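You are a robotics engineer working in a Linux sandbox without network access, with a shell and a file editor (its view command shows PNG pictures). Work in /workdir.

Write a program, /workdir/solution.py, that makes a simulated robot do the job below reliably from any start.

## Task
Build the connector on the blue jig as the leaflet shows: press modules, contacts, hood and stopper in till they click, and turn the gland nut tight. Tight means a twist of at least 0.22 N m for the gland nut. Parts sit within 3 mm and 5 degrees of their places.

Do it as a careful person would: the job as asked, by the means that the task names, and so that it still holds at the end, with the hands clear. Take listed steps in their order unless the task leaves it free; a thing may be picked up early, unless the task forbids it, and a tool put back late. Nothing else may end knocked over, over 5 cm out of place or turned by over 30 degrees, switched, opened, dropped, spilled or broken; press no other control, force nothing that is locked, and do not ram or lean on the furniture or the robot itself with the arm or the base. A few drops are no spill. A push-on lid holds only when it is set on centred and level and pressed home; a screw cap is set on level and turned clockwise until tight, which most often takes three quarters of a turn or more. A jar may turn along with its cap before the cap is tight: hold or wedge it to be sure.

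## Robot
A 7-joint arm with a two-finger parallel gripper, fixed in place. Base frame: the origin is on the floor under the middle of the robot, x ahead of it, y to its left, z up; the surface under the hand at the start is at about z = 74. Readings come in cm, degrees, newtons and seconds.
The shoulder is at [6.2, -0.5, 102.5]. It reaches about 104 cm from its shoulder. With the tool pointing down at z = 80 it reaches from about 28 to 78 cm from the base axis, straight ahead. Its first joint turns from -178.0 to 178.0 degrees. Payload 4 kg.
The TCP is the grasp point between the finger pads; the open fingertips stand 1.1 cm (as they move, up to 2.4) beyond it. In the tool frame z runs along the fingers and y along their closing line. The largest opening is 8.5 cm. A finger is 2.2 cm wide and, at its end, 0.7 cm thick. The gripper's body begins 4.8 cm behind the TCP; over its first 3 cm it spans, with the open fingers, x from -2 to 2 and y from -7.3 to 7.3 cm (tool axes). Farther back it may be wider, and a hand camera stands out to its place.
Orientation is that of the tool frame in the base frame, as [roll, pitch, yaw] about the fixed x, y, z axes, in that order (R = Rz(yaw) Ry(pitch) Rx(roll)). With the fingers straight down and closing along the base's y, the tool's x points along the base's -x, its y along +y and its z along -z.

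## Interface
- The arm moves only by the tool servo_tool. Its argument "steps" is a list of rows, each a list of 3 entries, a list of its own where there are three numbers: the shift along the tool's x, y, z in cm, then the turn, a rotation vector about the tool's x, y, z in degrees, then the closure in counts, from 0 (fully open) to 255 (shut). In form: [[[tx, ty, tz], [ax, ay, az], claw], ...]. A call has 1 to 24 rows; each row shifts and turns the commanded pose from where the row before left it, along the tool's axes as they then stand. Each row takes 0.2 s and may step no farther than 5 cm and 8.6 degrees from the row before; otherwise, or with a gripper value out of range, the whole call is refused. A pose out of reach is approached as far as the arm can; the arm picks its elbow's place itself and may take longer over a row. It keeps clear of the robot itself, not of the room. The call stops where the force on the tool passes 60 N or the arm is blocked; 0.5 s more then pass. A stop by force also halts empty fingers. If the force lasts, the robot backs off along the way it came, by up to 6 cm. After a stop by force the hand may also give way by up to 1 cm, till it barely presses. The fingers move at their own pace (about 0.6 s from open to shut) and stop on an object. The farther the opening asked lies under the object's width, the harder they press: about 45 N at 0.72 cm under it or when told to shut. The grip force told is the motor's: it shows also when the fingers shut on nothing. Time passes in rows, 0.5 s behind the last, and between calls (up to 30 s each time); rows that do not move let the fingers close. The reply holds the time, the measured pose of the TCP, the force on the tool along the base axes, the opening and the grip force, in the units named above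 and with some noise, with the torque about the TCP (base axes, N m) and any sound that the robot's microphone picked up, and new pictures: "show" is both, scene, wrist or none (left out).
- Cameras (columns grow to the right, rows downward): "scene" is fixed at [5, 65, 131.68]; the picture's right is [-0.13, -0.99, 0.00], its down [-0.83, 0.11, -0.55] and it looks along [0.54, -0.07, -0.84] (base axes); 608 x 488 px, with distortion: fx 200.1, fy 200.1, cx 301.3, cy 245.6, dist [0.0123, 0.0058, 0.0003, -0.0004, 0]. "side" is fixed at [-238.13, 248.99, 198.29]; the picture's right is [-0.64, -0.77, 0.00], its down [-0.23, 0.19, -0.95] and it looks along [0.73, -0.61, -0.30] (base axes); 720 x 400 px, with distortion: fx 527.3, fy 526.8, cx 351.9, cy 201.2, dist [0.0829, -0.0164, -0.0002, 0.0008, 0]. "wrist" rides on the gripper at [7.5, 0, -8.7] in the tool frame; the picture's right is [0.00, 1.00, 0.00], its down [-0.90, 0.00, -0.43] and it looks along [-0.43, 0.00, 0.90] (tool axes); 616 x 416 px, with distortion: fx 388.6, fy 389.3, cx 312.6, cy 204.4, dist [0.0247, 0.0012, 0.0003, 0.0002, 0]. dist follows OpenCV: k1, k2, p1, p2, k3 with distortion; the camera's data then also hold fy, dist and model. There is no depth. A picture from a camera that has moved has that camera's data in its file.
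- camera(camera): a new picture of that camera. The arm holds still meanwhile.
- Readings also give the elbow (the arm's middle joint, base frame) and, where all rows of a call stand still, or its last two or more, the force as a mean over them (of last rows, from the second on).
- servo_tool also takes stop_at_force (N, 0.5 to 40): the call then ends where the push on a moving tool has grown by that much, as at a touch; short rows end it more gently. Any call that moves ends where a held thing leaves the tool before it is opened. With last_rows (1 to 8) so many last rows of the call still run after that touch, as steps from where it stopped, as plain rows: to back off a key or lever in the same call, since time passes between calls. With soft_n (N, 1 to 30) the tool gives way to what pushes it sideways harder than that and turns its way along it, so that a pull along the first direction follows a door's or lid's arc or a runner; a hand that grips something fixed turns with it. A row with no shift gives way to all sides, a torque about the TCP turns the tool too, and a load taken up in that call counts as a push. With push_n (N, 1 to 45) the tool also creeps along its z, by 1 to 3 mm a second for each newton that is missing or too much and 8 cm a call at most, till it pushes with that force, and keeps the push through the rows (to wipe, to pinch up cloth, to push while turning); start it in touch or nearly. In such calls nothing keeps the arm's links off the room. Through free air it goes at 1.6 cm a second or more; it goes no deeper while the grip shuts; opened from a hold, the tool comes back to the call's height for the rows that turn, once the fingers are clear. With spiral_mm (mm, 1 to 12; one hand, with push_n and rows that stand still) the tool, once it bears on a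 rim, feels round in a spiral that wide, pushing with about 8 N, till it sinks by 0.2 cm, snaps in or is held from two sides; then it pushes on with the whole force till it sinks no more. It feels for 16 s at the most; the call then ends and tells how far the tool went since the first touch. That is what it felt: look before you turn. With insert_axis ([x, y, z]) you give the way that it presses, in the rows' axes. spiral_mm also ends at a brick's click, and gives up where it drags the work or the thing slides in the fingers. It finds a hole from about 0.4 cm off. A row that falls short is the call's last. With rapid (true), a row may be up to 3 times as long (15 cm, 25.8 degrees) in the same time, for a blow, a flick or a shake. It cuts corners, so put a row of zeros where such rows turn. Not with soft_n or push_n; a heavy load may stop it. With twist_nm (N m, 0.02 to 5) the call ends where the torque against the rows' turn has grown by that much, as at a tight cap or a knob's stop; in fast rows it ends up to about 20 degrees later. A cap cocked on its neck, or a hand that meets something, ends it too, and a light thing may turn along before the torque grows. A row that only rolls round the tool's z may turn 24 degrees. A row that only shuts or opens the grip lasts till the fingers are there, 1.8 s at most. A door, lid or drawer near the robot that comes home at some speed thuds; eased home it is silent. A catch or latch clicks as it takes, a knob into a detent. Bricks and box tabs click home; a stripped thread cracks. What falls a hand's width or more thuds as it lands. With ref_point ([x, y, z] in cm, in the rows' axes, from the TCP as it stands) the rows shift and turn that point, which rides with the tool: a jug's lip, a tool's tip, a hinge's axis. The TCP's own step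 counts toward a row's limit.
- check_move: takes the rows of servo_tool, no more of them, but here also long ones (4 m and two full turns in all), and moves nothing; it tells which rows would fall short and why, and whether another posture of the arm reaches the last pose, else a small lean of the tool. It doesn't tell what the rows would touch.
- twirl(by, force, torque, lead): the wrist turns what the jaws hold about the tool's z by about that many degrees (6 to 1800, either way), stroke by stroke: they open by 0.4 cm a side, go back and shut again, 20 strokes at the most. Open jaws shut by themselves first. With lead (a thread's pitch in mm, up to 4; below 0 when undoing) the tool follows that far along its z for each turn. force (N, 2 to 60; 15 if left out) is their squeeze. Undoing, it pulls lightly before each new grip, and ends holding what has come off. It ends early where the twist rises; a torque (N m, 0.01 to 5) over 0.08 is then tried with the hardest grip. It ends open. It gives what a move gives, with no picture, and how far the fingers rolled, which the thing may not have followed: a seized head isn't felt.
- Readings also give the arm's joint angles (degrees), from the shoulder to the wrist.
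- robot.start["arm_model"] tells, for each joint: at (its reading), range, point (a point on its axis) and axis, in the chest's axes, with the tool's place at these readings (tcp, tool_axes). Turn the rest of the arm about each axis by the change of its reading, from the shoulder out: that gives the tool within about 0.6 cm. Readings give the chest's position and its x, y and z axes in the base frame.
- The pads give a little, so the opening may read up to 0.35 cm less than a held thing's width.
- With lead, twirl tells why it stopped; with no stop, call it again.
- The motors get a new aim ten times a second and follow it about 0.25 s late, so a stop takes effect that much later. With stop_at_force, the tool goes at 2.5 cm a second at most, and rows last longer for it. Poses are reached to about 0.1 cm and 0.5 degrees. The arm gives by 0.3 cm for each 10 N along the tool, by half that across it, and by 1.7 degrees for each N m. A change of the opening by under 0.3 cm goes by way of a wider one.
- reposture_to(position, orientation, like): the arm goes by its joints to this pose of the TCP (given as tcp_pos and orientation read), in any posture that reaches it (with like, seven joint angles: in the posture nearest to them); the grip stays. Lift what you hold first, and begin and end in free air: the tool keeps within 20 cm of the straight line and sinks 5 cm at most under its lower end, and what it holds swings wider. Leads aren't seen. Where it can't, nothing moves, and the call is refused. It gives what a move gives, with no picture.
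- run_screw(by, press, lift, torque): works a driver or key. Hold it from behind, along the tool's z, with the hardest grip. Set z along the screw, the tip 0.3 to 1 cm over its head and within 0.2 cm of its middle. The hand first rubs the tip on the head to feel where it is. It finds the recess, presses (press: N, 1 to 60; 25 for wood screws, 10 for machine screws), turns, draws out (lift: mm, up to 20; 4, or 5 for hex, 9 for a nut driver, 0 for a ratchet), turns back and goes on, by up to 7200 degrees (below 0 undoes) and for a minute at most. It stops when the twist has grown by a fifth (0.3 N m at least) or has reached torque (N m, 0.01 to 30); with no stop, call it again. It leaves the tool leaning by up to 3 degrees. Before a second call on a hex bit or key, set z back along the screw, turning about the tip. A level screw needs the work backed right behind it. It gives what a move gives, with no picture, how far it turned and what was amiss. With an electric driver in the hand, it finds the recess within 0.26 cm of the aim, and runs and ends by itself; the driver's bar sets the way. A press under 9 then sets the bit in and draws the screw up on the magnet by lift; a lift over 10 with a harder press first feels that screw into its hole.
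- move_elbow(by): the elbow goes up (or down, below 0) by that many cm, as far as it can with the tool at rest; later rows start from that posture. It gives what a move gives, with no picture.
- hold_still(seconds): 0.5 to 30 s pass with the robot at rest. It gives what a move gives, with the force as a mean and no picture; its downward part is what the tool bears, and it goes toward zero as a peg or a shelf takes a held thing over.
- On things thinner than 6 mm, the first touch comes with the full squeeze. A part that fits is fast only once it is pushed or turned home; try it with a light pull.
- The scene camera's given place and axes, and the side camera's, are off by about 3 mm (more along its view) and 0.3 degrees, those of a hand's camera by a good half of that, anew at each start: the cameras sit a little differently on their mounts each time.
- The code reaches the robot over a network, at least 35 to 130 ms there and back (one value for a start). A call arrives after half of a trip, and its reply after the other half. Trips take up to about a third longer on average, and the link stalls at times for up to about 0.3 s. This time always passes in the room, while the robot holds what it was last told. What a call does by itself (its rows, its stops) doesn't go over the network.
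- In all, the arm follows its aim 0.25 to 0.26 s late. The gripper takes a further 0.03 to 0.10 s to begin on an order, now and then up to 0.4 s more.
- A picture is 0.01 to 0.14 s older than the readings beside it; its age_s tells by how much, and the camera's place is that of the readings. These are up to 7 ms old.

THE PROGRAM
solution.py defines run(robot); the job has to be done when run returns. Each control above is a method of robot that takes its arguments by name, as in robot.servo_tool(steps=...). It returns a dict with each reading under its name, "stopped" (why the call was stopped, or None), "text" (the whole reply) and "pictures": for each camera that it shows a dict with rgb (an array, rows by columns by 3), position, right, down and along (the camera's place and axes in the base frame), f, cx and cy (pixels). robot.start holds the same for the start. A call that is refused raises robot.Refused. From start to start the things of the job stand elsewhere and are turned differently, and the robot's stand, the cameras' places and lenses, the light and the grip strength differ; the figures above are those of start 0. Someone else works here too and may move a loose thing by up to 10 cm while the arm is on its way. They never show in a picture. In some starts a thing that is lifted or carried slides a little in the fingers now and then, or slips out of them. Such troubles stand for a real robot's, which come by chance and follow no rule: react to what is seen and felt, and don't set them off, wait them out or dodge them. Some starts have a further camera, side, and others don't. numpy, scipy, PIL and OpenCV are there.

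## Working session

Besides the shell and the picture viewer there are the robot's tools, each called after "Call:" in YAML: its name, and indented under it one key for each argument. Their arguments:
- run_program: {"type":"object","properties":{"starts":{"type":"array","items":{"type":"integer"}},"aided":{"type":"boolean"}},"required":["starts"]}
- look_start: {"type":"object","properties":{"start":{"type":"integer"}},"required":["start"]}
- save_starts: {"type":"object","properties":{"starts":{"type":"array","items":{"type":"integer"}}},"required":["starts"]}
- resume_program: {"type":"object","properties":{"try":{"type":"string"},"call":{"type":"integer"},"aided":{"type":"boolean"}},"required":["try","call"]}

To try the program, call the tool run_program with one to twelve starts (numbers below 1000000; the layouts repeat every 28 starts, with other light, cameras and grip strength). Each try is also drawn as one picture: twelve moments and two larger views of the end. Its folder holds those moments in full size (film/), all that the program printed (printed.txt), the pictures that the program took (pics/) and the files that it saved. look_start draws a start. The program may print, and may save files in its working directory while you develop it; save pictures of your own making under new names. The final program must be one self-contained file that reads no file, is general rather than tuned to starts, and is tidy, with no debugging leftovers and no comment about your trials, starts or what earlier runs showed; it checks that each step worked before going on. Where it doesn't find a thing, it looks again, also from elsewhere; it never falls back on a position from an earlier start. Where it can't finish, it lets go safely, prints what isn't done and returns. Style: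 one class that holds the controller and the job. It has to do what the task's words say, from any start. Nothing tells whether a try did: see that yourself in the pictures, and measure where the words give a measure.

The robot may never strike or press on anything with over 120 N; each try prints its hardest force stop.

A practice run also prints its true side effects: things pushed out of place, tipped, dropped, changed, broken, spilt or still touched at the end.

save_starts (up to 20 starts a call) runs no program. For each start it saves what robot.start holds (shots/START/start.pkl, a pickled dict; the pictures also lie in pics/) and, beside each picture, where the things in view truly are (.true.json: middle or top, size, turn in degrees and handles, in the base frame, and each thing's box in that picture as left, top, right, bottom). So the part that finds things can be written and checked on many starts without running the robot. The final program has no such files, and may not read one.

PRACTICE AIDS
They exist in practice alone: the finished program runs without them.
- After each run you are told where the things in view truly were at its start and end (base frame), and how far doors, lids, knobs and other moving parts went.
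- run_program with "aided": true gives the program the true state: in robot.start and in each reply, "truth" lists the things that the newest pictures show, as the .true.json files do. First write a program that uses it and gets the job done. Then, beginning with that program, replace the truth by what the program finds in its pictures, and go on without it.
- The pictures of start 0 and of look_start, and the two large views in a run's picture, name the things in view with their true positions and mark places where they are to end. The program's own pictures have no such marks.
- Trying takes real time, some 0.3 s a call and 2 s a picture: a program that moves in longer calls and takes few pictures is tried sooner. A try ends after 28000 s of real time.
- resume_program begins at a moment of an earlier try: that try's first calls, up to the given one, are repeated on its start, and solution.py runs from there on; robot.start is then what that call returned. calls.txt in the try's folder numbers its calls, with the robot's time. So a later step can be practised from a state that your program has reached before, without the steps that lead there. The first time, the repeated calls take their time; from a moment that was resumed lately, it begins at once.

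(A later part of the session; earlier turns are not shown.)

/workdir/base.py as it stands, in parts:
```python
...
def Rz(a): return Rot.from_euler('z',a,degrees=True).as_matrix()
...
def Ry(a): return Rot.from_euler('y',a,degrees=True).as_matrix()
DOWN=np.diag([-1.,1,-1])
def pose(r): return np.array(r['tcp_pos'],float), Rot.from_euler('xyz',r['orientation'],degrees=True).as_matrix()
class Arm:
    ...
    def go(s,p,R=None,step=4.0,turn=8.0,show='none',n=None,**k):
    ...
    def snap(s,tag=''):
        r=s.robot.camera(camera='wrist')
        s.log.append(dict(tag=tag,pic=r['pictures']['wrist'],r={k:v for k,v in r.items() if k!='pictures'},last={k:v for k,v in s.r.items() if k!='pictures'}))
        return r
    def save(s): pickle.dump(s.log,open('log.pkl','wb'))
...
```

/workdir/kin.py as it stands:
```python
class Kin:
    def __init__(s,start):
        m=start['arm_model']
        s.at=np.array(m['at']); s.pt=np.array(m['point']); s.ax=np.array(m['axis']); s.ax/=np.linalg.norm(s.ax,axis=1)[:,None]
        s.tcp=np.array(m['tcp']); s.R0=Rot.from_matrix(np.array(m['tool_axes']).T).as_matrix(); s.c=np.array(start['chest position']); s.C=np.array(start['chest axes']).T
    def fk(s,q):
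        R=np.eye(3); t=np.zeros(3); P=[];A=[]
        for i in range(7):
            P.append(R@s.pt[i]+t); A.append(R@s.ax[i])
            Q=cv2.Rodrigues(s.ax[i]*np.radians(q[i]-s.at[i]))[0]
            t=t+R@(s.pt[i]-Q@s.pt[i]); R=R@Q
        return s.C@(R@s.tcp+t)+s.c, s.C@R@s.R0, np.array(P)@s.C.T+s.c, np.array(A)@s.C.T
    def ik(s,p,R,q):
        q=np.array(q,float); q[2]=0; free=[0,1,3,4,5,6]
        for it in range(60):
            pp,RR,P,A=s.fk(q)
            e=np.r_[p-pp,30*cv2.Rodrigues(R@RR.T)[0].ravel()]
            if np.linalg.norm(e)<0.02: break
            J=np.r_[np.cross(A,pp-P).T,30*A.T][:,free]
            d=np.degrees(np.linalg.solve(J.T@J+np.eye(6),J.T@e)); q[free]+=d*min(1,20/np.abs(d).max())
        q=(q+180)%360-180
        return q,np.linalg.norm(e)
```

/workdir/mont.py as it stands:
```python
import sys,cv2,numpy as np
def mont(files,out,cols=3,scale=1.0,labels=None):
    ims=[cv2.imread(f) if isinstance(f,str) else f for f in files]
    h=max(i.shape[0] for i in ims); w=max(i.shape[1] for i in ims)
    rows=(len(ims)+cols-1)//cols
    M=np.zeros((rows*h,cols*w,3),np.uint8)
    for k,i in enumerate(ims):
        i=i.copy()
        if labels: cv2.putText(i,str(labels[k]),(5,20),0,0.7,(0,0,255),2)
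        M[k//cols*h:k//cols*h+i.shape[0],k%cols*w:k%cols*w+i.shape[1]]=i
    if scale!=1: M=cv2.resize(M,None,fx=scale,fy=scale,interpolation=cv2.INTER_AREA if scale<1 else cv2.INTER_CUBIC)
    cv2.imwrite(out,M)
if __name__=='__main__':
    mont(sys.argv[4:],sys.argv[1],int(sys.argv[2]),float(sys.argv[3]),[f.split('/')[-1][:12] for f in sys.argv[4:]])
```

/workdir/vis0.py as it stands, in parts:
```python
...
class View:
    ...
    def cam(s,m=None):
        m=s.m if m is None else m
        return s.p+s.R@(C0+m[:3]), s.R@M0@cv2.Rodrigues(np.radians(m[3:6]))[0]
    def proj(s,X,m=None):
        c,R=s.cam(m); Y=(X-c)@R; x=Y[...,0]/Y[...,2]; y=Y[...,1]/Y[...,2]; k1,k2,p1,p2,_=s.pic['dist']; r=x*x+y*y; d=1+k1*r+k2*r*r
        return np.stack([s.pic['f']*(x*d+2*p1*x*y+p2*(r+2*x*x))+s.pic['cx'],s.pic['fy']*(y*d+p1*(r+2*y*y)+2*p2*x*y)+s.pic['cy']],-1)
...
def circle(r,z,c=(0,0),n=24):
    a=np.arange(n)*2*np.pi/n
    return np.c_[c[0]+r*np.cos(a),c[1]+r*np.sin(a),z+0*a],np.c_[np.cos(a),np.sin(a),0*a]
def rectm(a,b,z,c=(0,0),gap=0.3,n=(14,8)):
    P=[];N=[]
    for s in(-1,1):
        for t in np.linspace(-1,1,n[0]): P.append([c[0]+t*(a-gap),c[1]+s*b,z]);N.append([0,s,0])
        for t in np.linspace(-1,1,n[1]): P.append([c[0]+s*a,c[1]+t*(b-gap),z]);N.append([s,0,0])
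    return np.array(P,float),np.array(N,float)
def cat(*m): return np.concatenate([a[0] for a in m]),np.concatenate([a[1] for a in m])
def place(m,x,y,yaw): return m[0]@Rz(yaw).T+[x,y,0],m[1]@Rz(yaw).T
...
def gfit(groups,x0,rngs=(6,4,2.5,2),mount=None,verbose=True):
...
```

View /workdir/tmp/a.png

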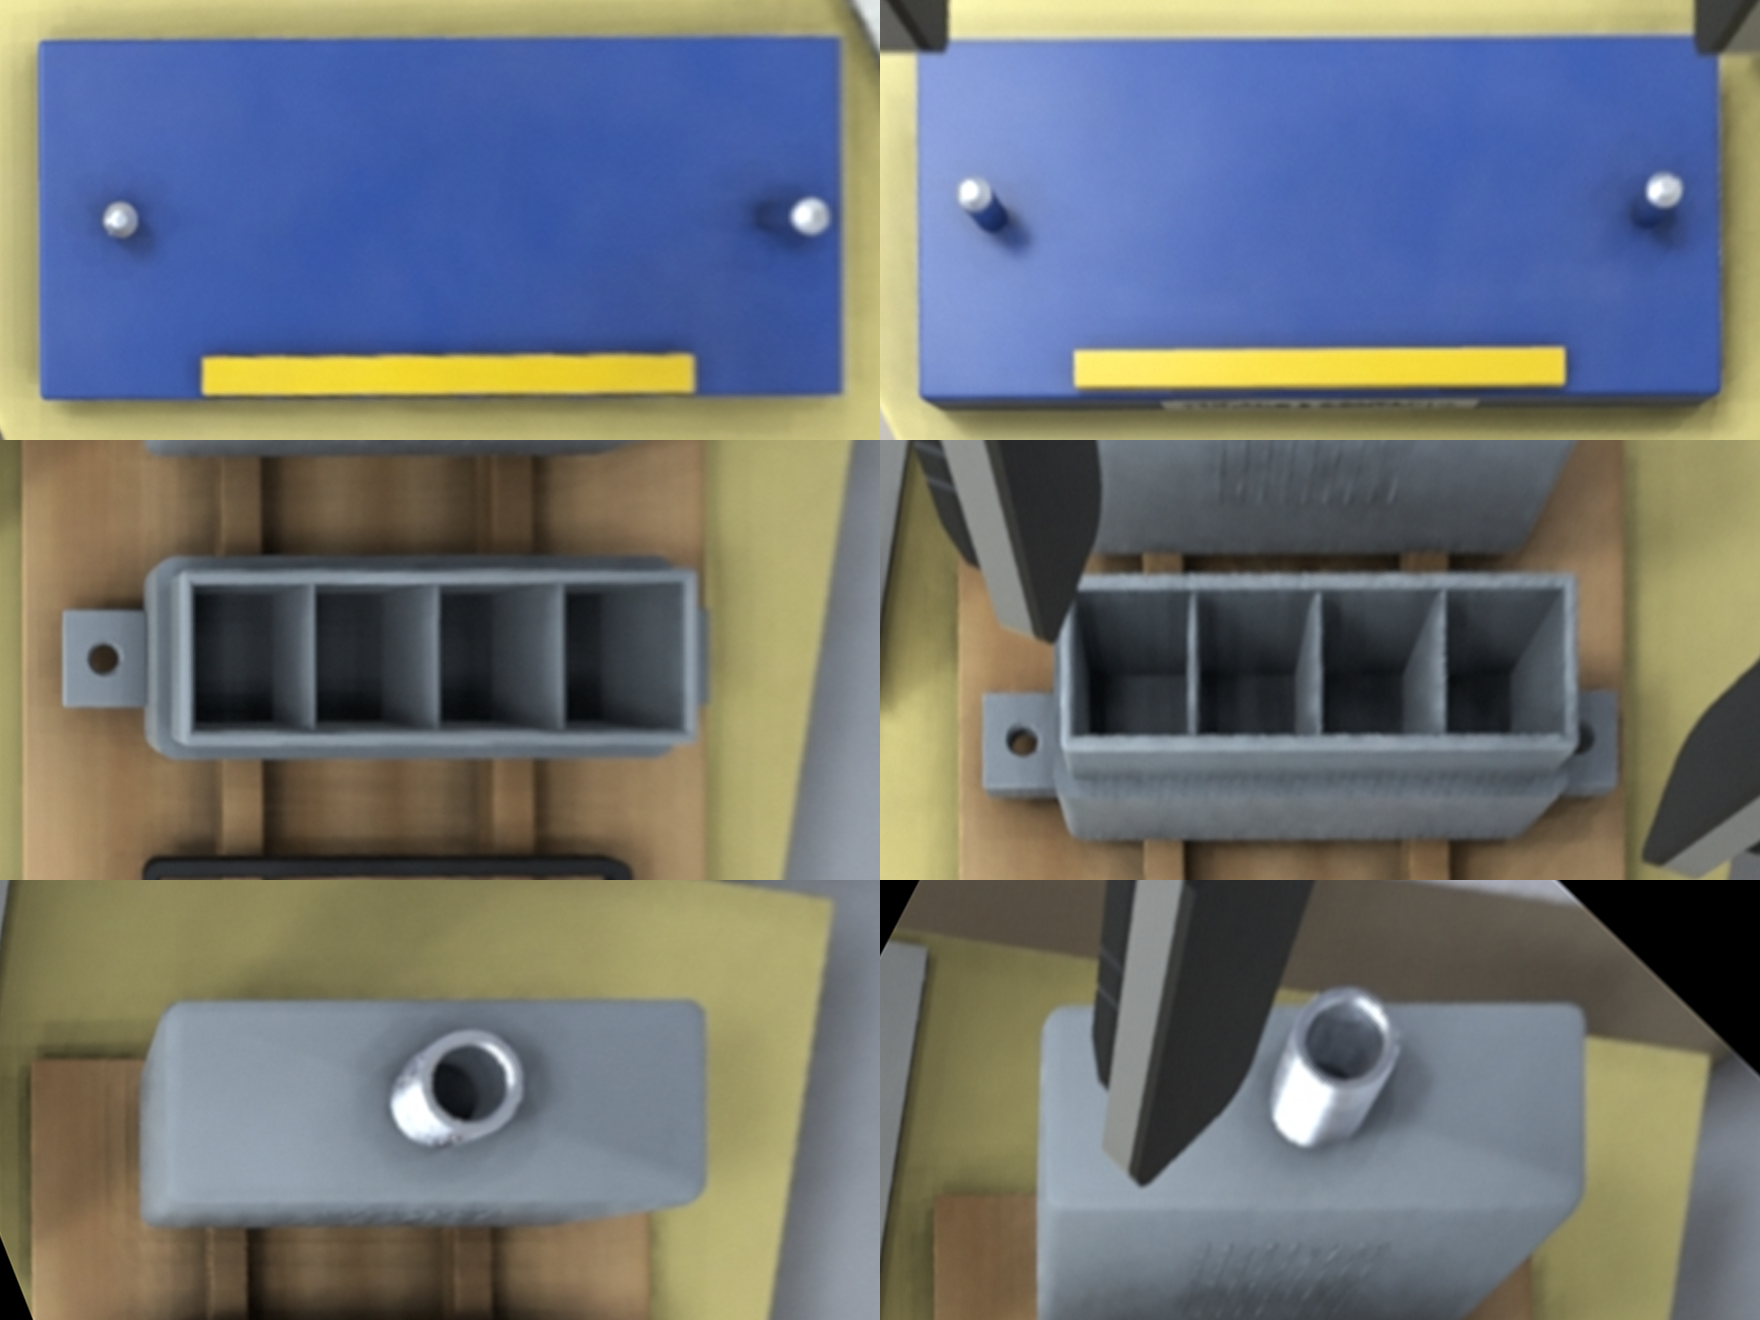

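```bash
cd /workdir; cat > e1.py <<'E'
import json
def run(robot):
    a=Arm(robot); k=Kin(robot.start); T={}
    def tr(r):
        for t in r.get('truth',[]): T[(t['name'],tuple(t['centre']))]=t
    tr(robot.start)
    J=[t for t in T.values() if t['name']=='connector jig'][0]['centre']
    nrm=0 if J[1]<15 else 45
    a.go([a.p[0],a.p[1],112])
    def surv(az,pitch=37,r=42,z=127):
        return np.array([6,0,z])+Rz(az)@[r,0,0], Rz(az)@Ry(-pitch)@Rz(180)@DOWN
    a0=np.degrees(np.arctan2(a.p[1],a.p[0]-6))
    p,R=surv(a0); q,e=k.ik(p,R,[a0,10,0,90,0,50,0])
    r=robot.reposture_to(position=list(p),orientation=list(Rot.from_matrix(R).as_euler('xyz',degrees=True)),like=list(q)); a.r=r; a.p,a.R=pose(r)
    tr(a.snap('a0'))
    for az in (0,-38,38):
        a.go(*surv(nrm+az+3)); tr(a.snap(str(az)))
    a.save(); json.dump(list(T.values()),open('truth.json','w'))
E
cat base.py kin.py e1.py > solution.py
```

```text
(no output)
```

Call:
run_program:
  starts: [6,22]
  aided: true

```text
start 6: the program ran to its end; ended at 22 s after 9 calls; force stops 0; side effects: none; picture: runs/007_start6/film.png
truly, at the start (base frame, cm): connector jig middle [37.3, 32.6, 75.4], turned -140.0 degrees; connector housing middle [49.9, 15.7, 75.9], turned 73.0 degrees; housing gasket middle [69.3, 3.7, 76.5], turned -38.0 degrees; orange module middle [27.6, 56.8, 79.0], turned -47.0 degrees; white module middle [20.5, 64.4, 79.0], turned -47.0 degrees; blue module middle [31.1, 53.0, 79.0], turned -47.0 degrees; green module middle [24.0, 60.6, 79.0], turned -47.0 degrees; connector hood middle [90.2, 14.9, 78.6], turned -97.0 degrees; gland nut middle [22.0, 55.1, 78.0], turned -47.0 degrees; connector shell rest middle [74.6, 10.5, 75.1], turned -38.0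 degrees
truly, at the end (base frame, cm): connector jig middle [37.3, 32.6, 75.4], turned -140.0 degrees; connector housing middle [49.9, 15.7, 75.9], turned 73.0 degrees; housing gasket middle [69.3, 3.7, 76.5], turned -38.0 degrees; rubber grommet middle [16.7, 60.8, 78.0], turned -47.0 degrees; orange module middle [27.6, 56.8, 79.0], turned -47.0 degrees; power contact middle [9.1, 53.7, 76.7], turned -47.0 degrees; power contact middle [12.9, 57.3, 76.7], turned -47.0 degrees; white module middle [20.5, 64.4, 79.0], turned -47.0 degrees; power contact middle [12.6, 49.9, 76.7], turned -47.0 degrees; power contact middle [16.4, 53.5, 76.7], turned -47.0 degrees; blue module middle [31.1, 53.0, 79.0], turned -47.0 degrees; power contact middle [16.2, 46.1, 76.7], turned -47.0 degrees; power contact middle [20.0, 49.7, 76.7], turned -47.0 degrees; green module middle [24.0, 60.6, 79.0], turned -47.0 degrees; power contact middle [19.8, 42.3, 76.7], turned -47.0 degrees; power contact middle [23.6, 45.9, 76.7], turned -47.0 degrees
go [ 45.38   7.35 112.  ] err [-0.11  0.13  0.17] [-0.  -0.1 -0. ] F [-0.2, -0.6, 0.0] J [-32.6, 22.3, -65.7, 78.0, 20.2, 92.2, 149.5]
go [ 34.1   31.21 127.  ] err [-0.05  0.19 -0.07] [-0.06  0.1   0.08] F [0.4, 0.7, -0.9] J [24.3, -9.8, -17.6, 85.1, -6.7, 67.3, 5.7]
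go [ 47.36   7.29 127.  ] err [ 0.24 -0.38  0.21] [-0.08  0.2  -0.16] F [0.4, 0.4, 0.7] J [8.7, -9.5, 0.0, 85.0, -0.9, 67.4, 1.6]
go [  8.93  41.9  127.  ] err [-0.12 -0.01  0.08] [0.02 0.3  0.24] F [0.2, -0.2, -0.1] J [138.5, -14.8, 35.6, 86.5, 18.8, 69.4, -16.2]

start 22: the program ran to its end; ended at 15 s after 9 calls; force stops 0; side effects: none; picture: runs/007_start22/film.png
truly, at the start (base frame, cm): connector jig middle [45.7, 13.9, 75.4], turned 85.0 degrees; connector housing middle [44.4, -24.9, 78.1], turned -82.0 degrees; housing gasket middle [35.9, -26.1, 76.5], turned -82.0 degrees; orange module middle [52.5, 43.0, 79.0], turned -82.0 degrees; white module middle [52.5, 54.5, 79.0], turned -79.0 degrees; blue module middle [55.5, 39.1, 79.0], turned -79.0 degrees; green module middle [53.5, 49.4, 79.0], turned -79.0 degrees; connector hood middle [42.4, -6.1, 78.0], turned 16.0 degrees; gland nut middle [47.5, 48.3, 78.0], turned -180.0 degrees; connector leaflet middle [61.9, 10.0, 87.3], turned -90.0 degrees; connector shell rest middle [44.4, -24.9, 75.1], turned -82.0 degrees
truly, at the end (base frame, cm): connector jig middle [45.7, 13.9, 75.4], turned 85.0 degrees; connector housing middle [44.4, -24.9, 78.1], turned -82.0 degrees; housing gasket middle [35.9, -26.1, 76.5], turned -82.0 degrees; rubber grommet middle [47.4, 53.5, 78.0], turned -79.0 degrees; orange module middle [52.5, 43.0, 79.0], turned -82.0 degrees; power contact middle [37.2, 51.6, 76.7], turned -79.0 degrees; power contact middle [42.3, 52.5, 76.7], turned -79.0 degrees; white module middle [52.5, 54.5, 79.0], turned -79.0 degrees; power contact middle [38.2, 46.4, 76.7], turned -79.0 degrees; power contact middle [43.3, 47.4, 76.7], turned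 -79.0 degrees; blue module middle [55.5, 39.1, 79.0], turned -79.0 degrees; power contact middle [39.2, 41.3, 76.7], turned -79.0 degrees; power contact middle [44.3, 42.3, 76.7], turned -79.0 degrees; green module middle [53.5, 49.4, 79.0], turned -79.0 degrees; power contact middle [40.1, 36.2, 76.7], turned -79.0 degrees; power contact middle [45.2, 37.2, 76.7], turned -79.0 degrees
go [ 45.97  -0.28 112.  ] err [-0.2   0.25  0.  ] [-0.1 -0.1 -0. ] F [-0.1, 0.0, 0.4] J [128.7, -42.6, 75.4, 81.6, 43.0, 105.9, 136.2]
go [ 47.94   2.2  127.  ] err [-0.09 -0.06  0.08] [ 0.1  0.  -0. ] F [0.2, -0.3, 0.1] J [1.1, -9.8, -1.0, 85.3, -0.8, 67.5, 0.9]
go [ 40.4  -24.09 127.  ] err [-0.03 -0.19 -0.21] [ 0.38 -0.2   0.16] F [1.0, -0.7, 0.3] J [-14.3, -10.5, 16.2, 86.0, 5.3, 67.3, -4.3]
go [ 37.7   27.55 127.  ] err [ 0.18  0.09 -0.11] [-0.32 -0.2   0.16] F [-0.7, 0.4, -0.2] J [14.6, -9.6, -19.8, 84.7, -6.8, 67.6, 6.0]
```

```bash
cd /workdir; python3 - <<'E'
from vis0 import *
import glob
I=[]
for d in sorted(glob.glob('runs/*'))[-2:]:
    I+=[l['pic']['rgb'][::-1,::-1,::-1] for l in pickle.load(open(d+'/log.pkl','rb'))[1:]]
mont(I,'tmp/a.png',3)
E
```

```text
(no output)
```

View /workdir/tmp/a.png

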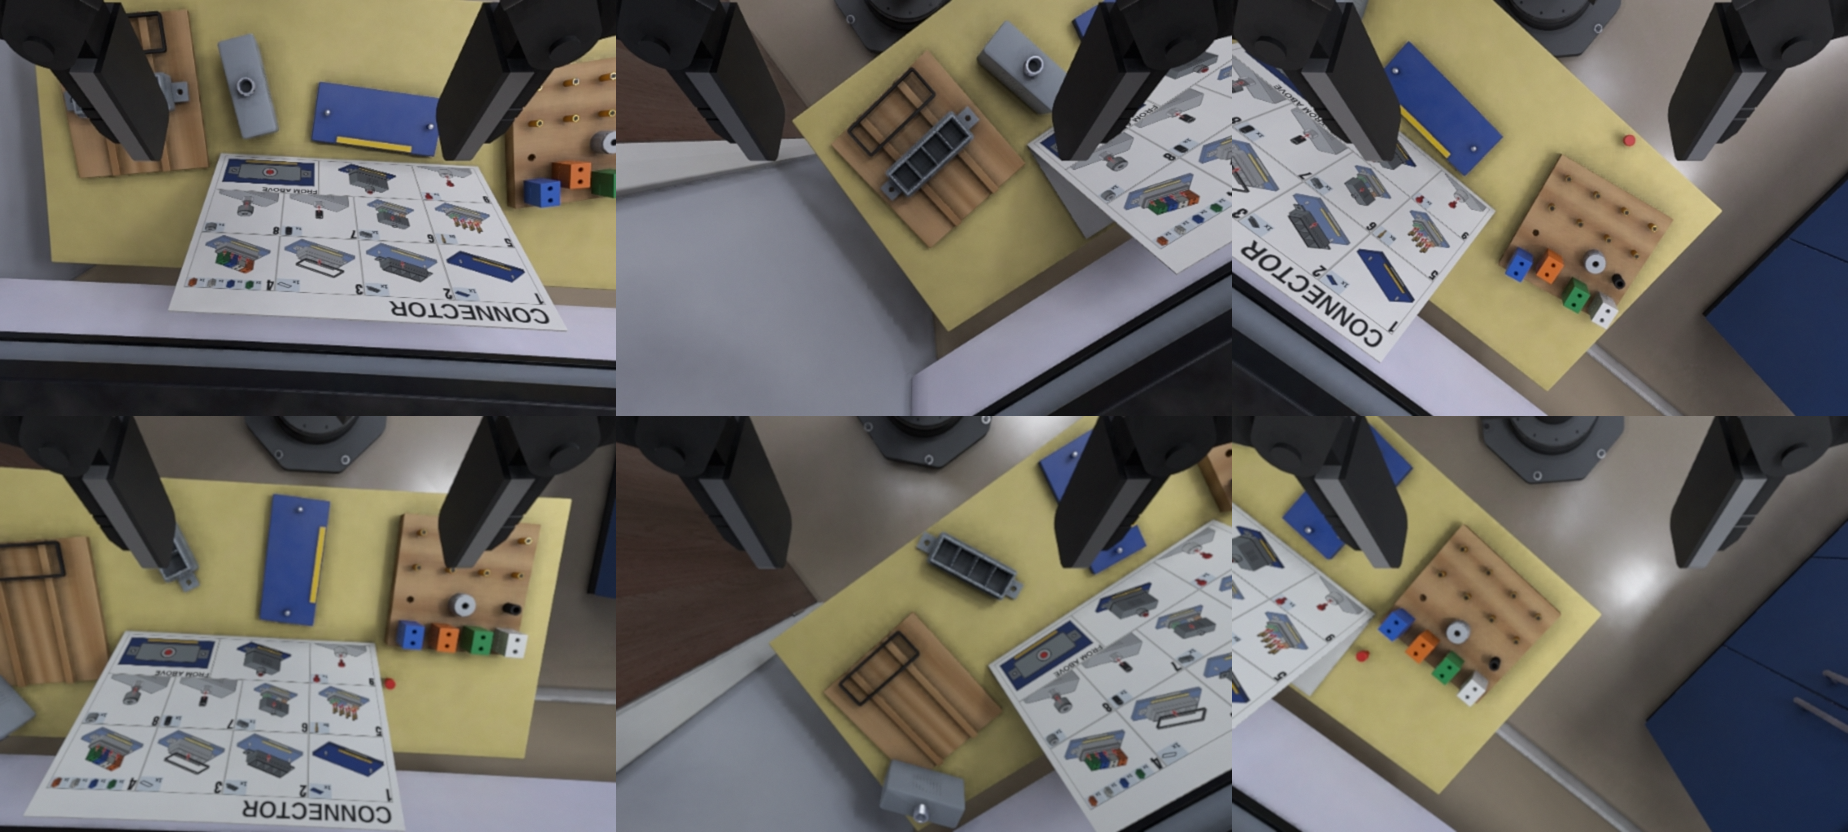

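```bash
cd /workdir; cat > t2.py <<'E'
from vis0 import *
import json
def ray(v,u):
    c,R=v.cam(); K=np.array([[v.pic['f'],0,v.pic['cx']],[0,v.pic['fy'],v.pic['cy']],[0,0,1]])
    n=cv2.undistortPoints(np.array([[u]],float),K,v.pic['dist'])[0,0]; d=R@np.r_[n,1]; return c,d/np.linalg.norm(d)
def onz(v,u,z): c,d=ray(v,u); return c+d*(z-c[2])/d[2]
def tri(*vu):
    A=0;b=0
    for v,u in vu:
        c,d=ray(v,u); M=np.eye(3)-np.outer(d,d); A=A+M; b=b+M@c
    return np.linalg.solve(A,b)
V=[View(l) for l in pickle.load(open('runs/007_start22/log.pkl','rb'))[1:]]
f=lambda x,y,k:(615-(x-616*k),415-y%416)
print('leaf bottom',onz(V[0],f(220,153,0),74),onz(V[0],f(478,164,0),74))
print('leaf top',tri((V[0],f(168,310,0)),(V[1],f(1177,273,1))),tri((V[0],f(568,331,0)),(V[2],f(1380,361,2))))
print('table',[onz(V[1],f(x,y,1),74) for x,y in((793,120),(948,331))],[onz(V[2],f(x,y,2),74) for x,y in((1722,211),(1547,390))])
print('stand',onz(V[1],f(1085,237,1),74))
print([ (t['name'],t['centre'],t['yaw']) for t in json.load(open('runs/007_start22/truth.json')) if 'leaf' in t['name']])
W=[View(l) for l in pickle.load(open('runs/007_start6/log.pkl','rb'))[1:]]
print('table',[onz(W[1],f(x,y,1),74)@Rz(45) for x,y in((771,646),(920,831))],[onz(W[2],f(x,y,2),74)@Rz(45) for x,y in((1602,614),(1467,794))])
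E
python3 t2.py
cat > e1.py <<'E'
def run(robot):
    a=Arm(robot); k=Kin(robot.start)
    a.go([a.p[0],a.p[1],112])
    def surv(az,pitch=37,r=42,z=127):
        return np.array([6,0,z])+Rz(az)@[r,0,0], Rz(az)@Ry(-pitch)@Rz(180)@DOWN
    p,R=surv(0); q,e=k.ik(p,R,[0,10,0,90,0,50,0])
    r=robot.reposture_to(position=list(p),orientation=list(Rot.from_matrix(R).as_euler('xyz',degrees=True)),like=list(q)); a.r=r; a.p,a.R=pose(r)
    for az,pi,r,z in ((-30,75,52,135),(-30,85,52,110),(-50,80,50,115)):
        a.go(*surv(az,pi,r,z)); a.snap()
    a.go([45,-22,90],Rz(180)@DOWN)
    robot.camera(camera='scene')
    a.go([45,-22,90],Rz(90)@DOWN)
    robot.camera(camera='scene')
    a.save()
E
cat base.py kin.py e1.py > solution.py
```

```text
leaf bottom [ 52.927 -11.049  74.   ] [52.488 31.401 74.   ]
leaf top [ 67.977 -10.989 100.109] [ 67.83   31.316 100.227]
table [array([ 28.255, -39.833,  74.   ]), array([ 72.917, -40.064,  74.   ])] [array([27.959, 60.377, 74.   ]), array([72.499, 60.276, 74.   ])]
stand [ 71.903 -11.184  74.   ]
[('connector leaflet', [61.9, 10.0, 87.3], -90.0)]
table [array([ 38.468, -59.659,  74.   ]), array([ 82.629, -59.357,  74.   ])] [array([37.494, 40.045, 74.   ]), array([78.647, 44.066, 74.   ])]
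```

Call:
run_program:
  starts: [24]

```text
start 24: the program ran to its end; ended at 28 s after 12 calls; force stops 0; side effects: none; picture: runs/008_start24/film.png
truly, at the start (base frame, cm): connector jig middle [37.5, -6.8, 75.4], turned 57.0 degrees; connector housing middle [45.5, -37.5, 78.1], turned -90.0 degrees; housing gasket middle [36.9, -37.5, 76.5], turned -90.0 degrees; rubber grommet middle [49.7, 36.1, 78.0], turned -91.0 degrees; orange module middle [54.8, 25.7, 79.0], turned -91.0 degrees; power contact middle [39.3, 36.2, 76.7], turned -91.0 degrees; power contact middle [44.5, 36.2, 76.7], turned -91.0 degrees; white module middle [54.9, 36.1, 79.0], turned -91.0 degrees; power contact middle [39.2, 31.0, 76.7], turned -91.0 degrees; power contact middle [44.4, 31.0, 76.7], turned -91.0 degrees; blue module middle [51.2, 20.1, 79.0], turned 9.0 degrees; power contact middle [39.2, 25.8, 76.7], turned -91.0 degrees; power contact middle [44.4, 25.8, 76.7], turned -91.0 degrees; green module middle [54.8, 30.9, 79.0], turned -91.0 degrees; power contact middle [39.1, 20.6, 76.7], turned -91.0 degrees; power contact middle [44.3, 20.6, 76.7], turned -91.0 degrees
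truly, at the end (base frame, cm): connector jig middle [37.5, -6.8, 75.4], turned 57.0 degrees; connector housing middle [45.5, -37.5, 78.1], turned -90.0 degrees; housing gasket middle [36.9, -37.5, 76.5], turned -90.0 degrees; connector hood middle [64.1, -37.6, 78.0], turned 122.0 degrees; gland stopper middle [32.3, 40.5, 75.3], turned 50.0 degrees; connector shell rest middle [45.5, -37.5, 75.1], turned -90.0 degrees; connector leaflet middle [61.9, -5.0, 87.3], turned -90.0 degrees
go [ 45.67   5.14 112.  ] err [0.26 0.26 0.11] [ 0.  -0.1 -0. ] F [-0.6, 0.3, 0.3] J [-34.8, 22.5, -64.8, 77.5, 20.3, 92.2, 152.6]
go [ 51.03 -26.   135.  ] err [-0.16  0.21 -0.1 ] [0.33 0.1  0.21] F [-0.1, -0.9, -0.3] J [-16.2, -13.7, 10.3, 104.5, 16.5, 14.3, -14.8]
go [ 51.03 -26.   110.  ] err [-0.03 -0.22  2.68] [-0.3  -1.   -0.03] F [0.4, 0.7, 0.1] J [90.5, -58.5, 75.3, 145.0, 145.7, 83.5, -107.1]
go [ 38.14 -38.3  115.  ] err [-0.14 -0.27 -0.03] [ 0.2   0.3  -0.02] F [0.0, 0.4, 0.0] J [69.5, -62.0, 58.9, 142.5, 130.0, 86.9, -95.0]
go [ 45. -22.  90.] err [ 0.02 -0.05  0.04] [ 0.  -0.3  0.3] F [-0.6, -0.2, 0.8] J [105.5, -66.4, 84.5, 100.2, 65.7, 91.2, -27.3]
go [ 45. -22.  90.] err [ 0.15 -0.06 -0.16] [-0.2  0.2 -0.2] F [0.3, 0.5, -0.7] J [105.7, -53.6, 100.1, 100.3, 54.9, 76.1, -107.9]
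```

```bash
cd /workdir; python3 - <<'E'
from vis0 import *
import glob
d=sorted(glob.glob('runs/*'))[-1]
I=[l['pic']['rgb'][:,:,::-1] for l in pickle.load(open(d+'/log.pkl','rb'))]
mont(I+sorted(glob.glob(d+'/pics/*scene.png')),'tmp/a.png',3)
E
```

```text
(no output)
```

View /workdir/tmp/a.png

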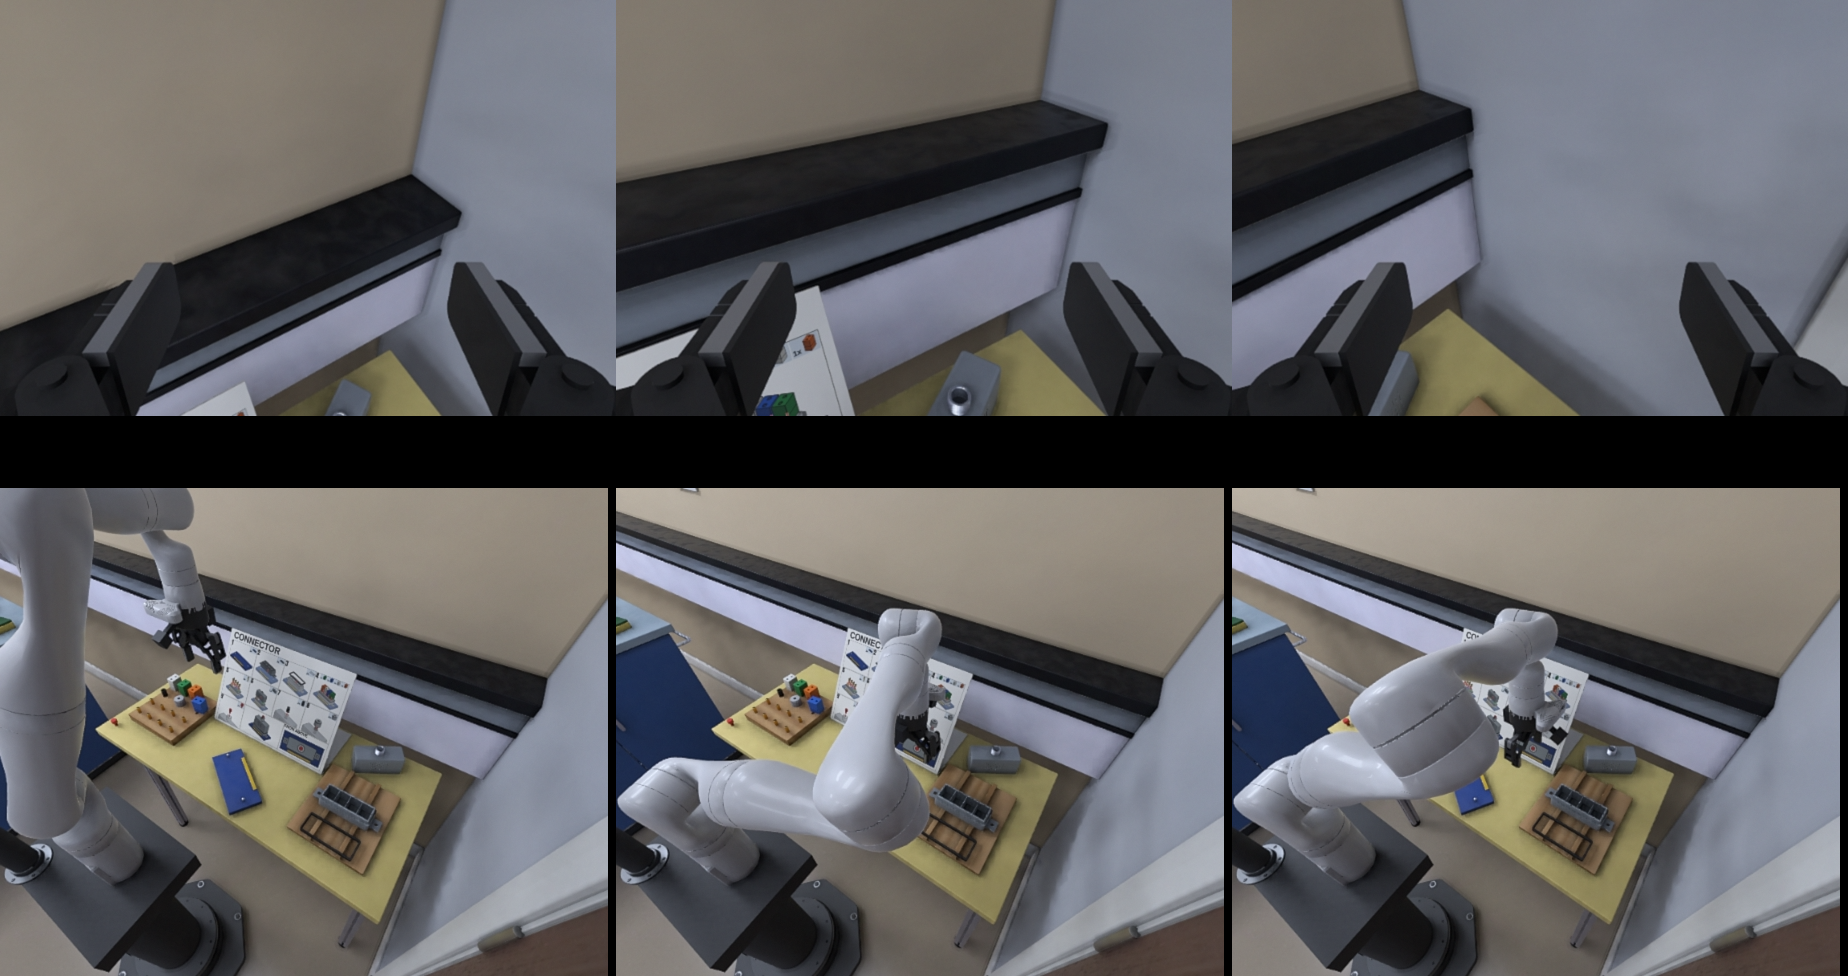

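```bash
cd /workdir; cat > t3.py <<'E'
exec(open('t2.py').read().split('V=[')[0])
V=[View(l) for l in pickle.load(open('runs/008_start24/log.pkl','rb'))]
print('ledge front top',tri((V[0],(462,212)),(V[1],(1108-616,124)),(V[2],(1472-1232,109))))
print('ledge back',tri((V[0],(412,174)),(V[1],(1042-616,100)),(V[2],(1419-1232,90))))
print('table corner',tri((V[0],(390,351)),(V[1],(1021-616,331)),(V[2],(1449-1232,309))))
print('panel bottom',tri((V[0],(423,314)),(V[1],(1059-616,286)),(V[2],(1481-1232,261))))
E
python3 t3.py
```

```text
ledge front top [ 73.341 -65.174 104.141]
ledge back [ 84.599 -64.833 104.373]
table corner [ 72.225 -54.984  73.644]
panel bottom [ 73.863 -63.905  77.088]
```

```bash
cd /workdir; cat > t4.py <<'E'
from vis0 import *
L=pickle.load(open('runs/005_start2/log.pkl','rb')); V=[View(l) for l in L]; m=np.load('tmp/m2.npy')
for v in V: v.m=m
def F(name,vs,fs,x0,r=(5,3,2)):
    x=gfit([(V[i],f,p) for i in vs for f,p in fs],x0,r,m); print(name,x); return x
# housing inner rim, lug holes
F('rim in',(1,3,4,6,7),[(lambda x:place(rectm(x[3],x[4],x[5]),*x[:3]),1)],[72.2,8.5,-36,6.15,1.83,80])
F('lug hole',(0,1,2,3,4,8),[(lambda x:place(circle(x[2],x[3],(0,0)),x[0],x[1],0),1)],[72.2-8.1*.809,8.5+8.1*.588,.43,76.7])
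F('gasket out',(0,1,2,3,4,8),[(lambda x:place(rectm(x[3],x[4],x[5],gap=.8),*x[:3]),1)],[67.2,1.6,-36,7,2.8,76.6])
F('gasket in',(0,1,2,3,4,8),[(lambda x:place(rectm(x[3],x[4],x[5],gap=.5),*x[:3]),-1)],[67.2,1.6,-36,6.55,2.3,76.6])
F('spout in',(1,3,6,7,8),[(lambda x:circle(x[2],x[3],x[:2]),1)],[77.3,15.5,.9,84.2])
F('bar',(9,10,11),[(lambda x:place(rectm(x[0],x[1],x[2],(0,x[3])),30.531,32.993,18.286),-1)],[6,.45,75.5,-4])
for s in(-1,1): F('pin',(9,10,11),[(lambda x:place(circle(x[0],x[1],x[2:4]),30.531,32.993,18.286),-1)],[.38,76.6,8.1*s,0])
for c,vs in (([28.4,55.5,-135],(12,13,14,15,16,17)),([29,65.6,-89],(12,13,14,15,17,18)),([25,69.8,-49],(12,13,14,18))):
    F('mod holes',vs,[(lambda x:place(cat(circle(x[3],x[4],(0,x[5])),circle(x[3],x[4],(0,-x[5]))),*x[:3]),1)],c+[.36,81.3,.85])
F('nut hole',(12,13,14,15,16,17,18),[(lambda x:circle(x[2],x[3],x[:2]),1)],[26.2,60.5,.5,79.3])
F('nut top',(12,13,14,15,16,17,18),[(lambda x:circle(x[2],x[3],x[:2]),-1)],[26.2,60.5,1.6,79.3])
F('grommet hole',(12,13,14,15,16,18),[(lambda x:circle(x[2],x[3],x[:2]),1)],[21.1,66.4,.45,79.4])
F('block',(12,13,14,19),[(lambda x:place(rectm(x[3],x[4],x[5]),*x[:3]),0)],[24.3,58.8,-49,10.5,10.5,76.7])
F('rest',(0,1,2,3,4),[(lambda x:place(rectm(x[3],x[4],x[5]),*x[:3]),0)],[72.2,8.5,-36,10.5,11.8,75.0])
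def crop(i,P,s=4,w=110):
    q=V[i].proj(np.array(P)).astype(int); return cv2.resize(V[i].rgb[max(0,q[1]-w//2):q[1]+w//2,max(0,q[0]-w//2):q[0]+w//2,::-1],None,fx=s,fy=s,interpolation=cv2.INTER_CUBIC)
mont([crop(16,[26.2,60.5,78.5]),crop(17,[26.2,60.5,78.5]),crop(16,[21.1,66.4,78.5]),crop(17,[28.4,55.5,81]),crop(19,[23.5,47.8,78]),crop(20,[11.2,41.4,76]),crop(1,[77.3,15.5,83.5]),crop(0,[66.5,12.7,78])],'tmp/a.png',4)
E
python3 t4.py
```

```text
n 219 mad 0.258
rim in [ 72.231   8.555 -35.848   6.187   1.853  79.863]
n 148 mad 0.343
lug hole [65.62  13.312  0.437 76.703]
n 244 mad 0.249
gasket out [ 67.246   1.559 -35.853   7.063   2.835  76.721]
n 253 mad 0.301
gasket in [ 67.191   1.597 -35.839   6.525   2.248  76.389]
n 107 mad 0.233
spout in [77.279 15.553  0.876 84.131]
n 136 mad 0.201
bar [ 6.029  0.465 75.625 -3.891]
n 71 mad 0.298
pin [ 0.386 76.521 -8.088 -0.045]
n 76 mad 0.158
pin [ 0.41  76.557  8.114 -0.037]
n 289 mad 0.285
mod holes [  28.333   55.526 -134.602    0.318   81.192    0.9  ]
n 289 mad 0.234
mod holes [ 28.923  65.619 -89.191   0.306  81.187   0.901]
n 197 mad 0.265
mod holes [ 24.933  69.826 -48.572   0.304  81.213   0.902]
n 172 mad 0.22
nut hole [26.174 60.546  0.505 79.226]
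n 172 mad 0.23
nut top [26.187 60.548  1.595 79.242]
n 138 mad 0.305
grommet hole [21.028 66.408  0.495 79.302]
n 124 mad 0.195
block [ 24.267  58.842 -48.687  10.488  10.52   76.6  ]
n 126 mad 0.348
rest [ 72.264   8.567 -35.826  10.529  11.797  74.986]
```

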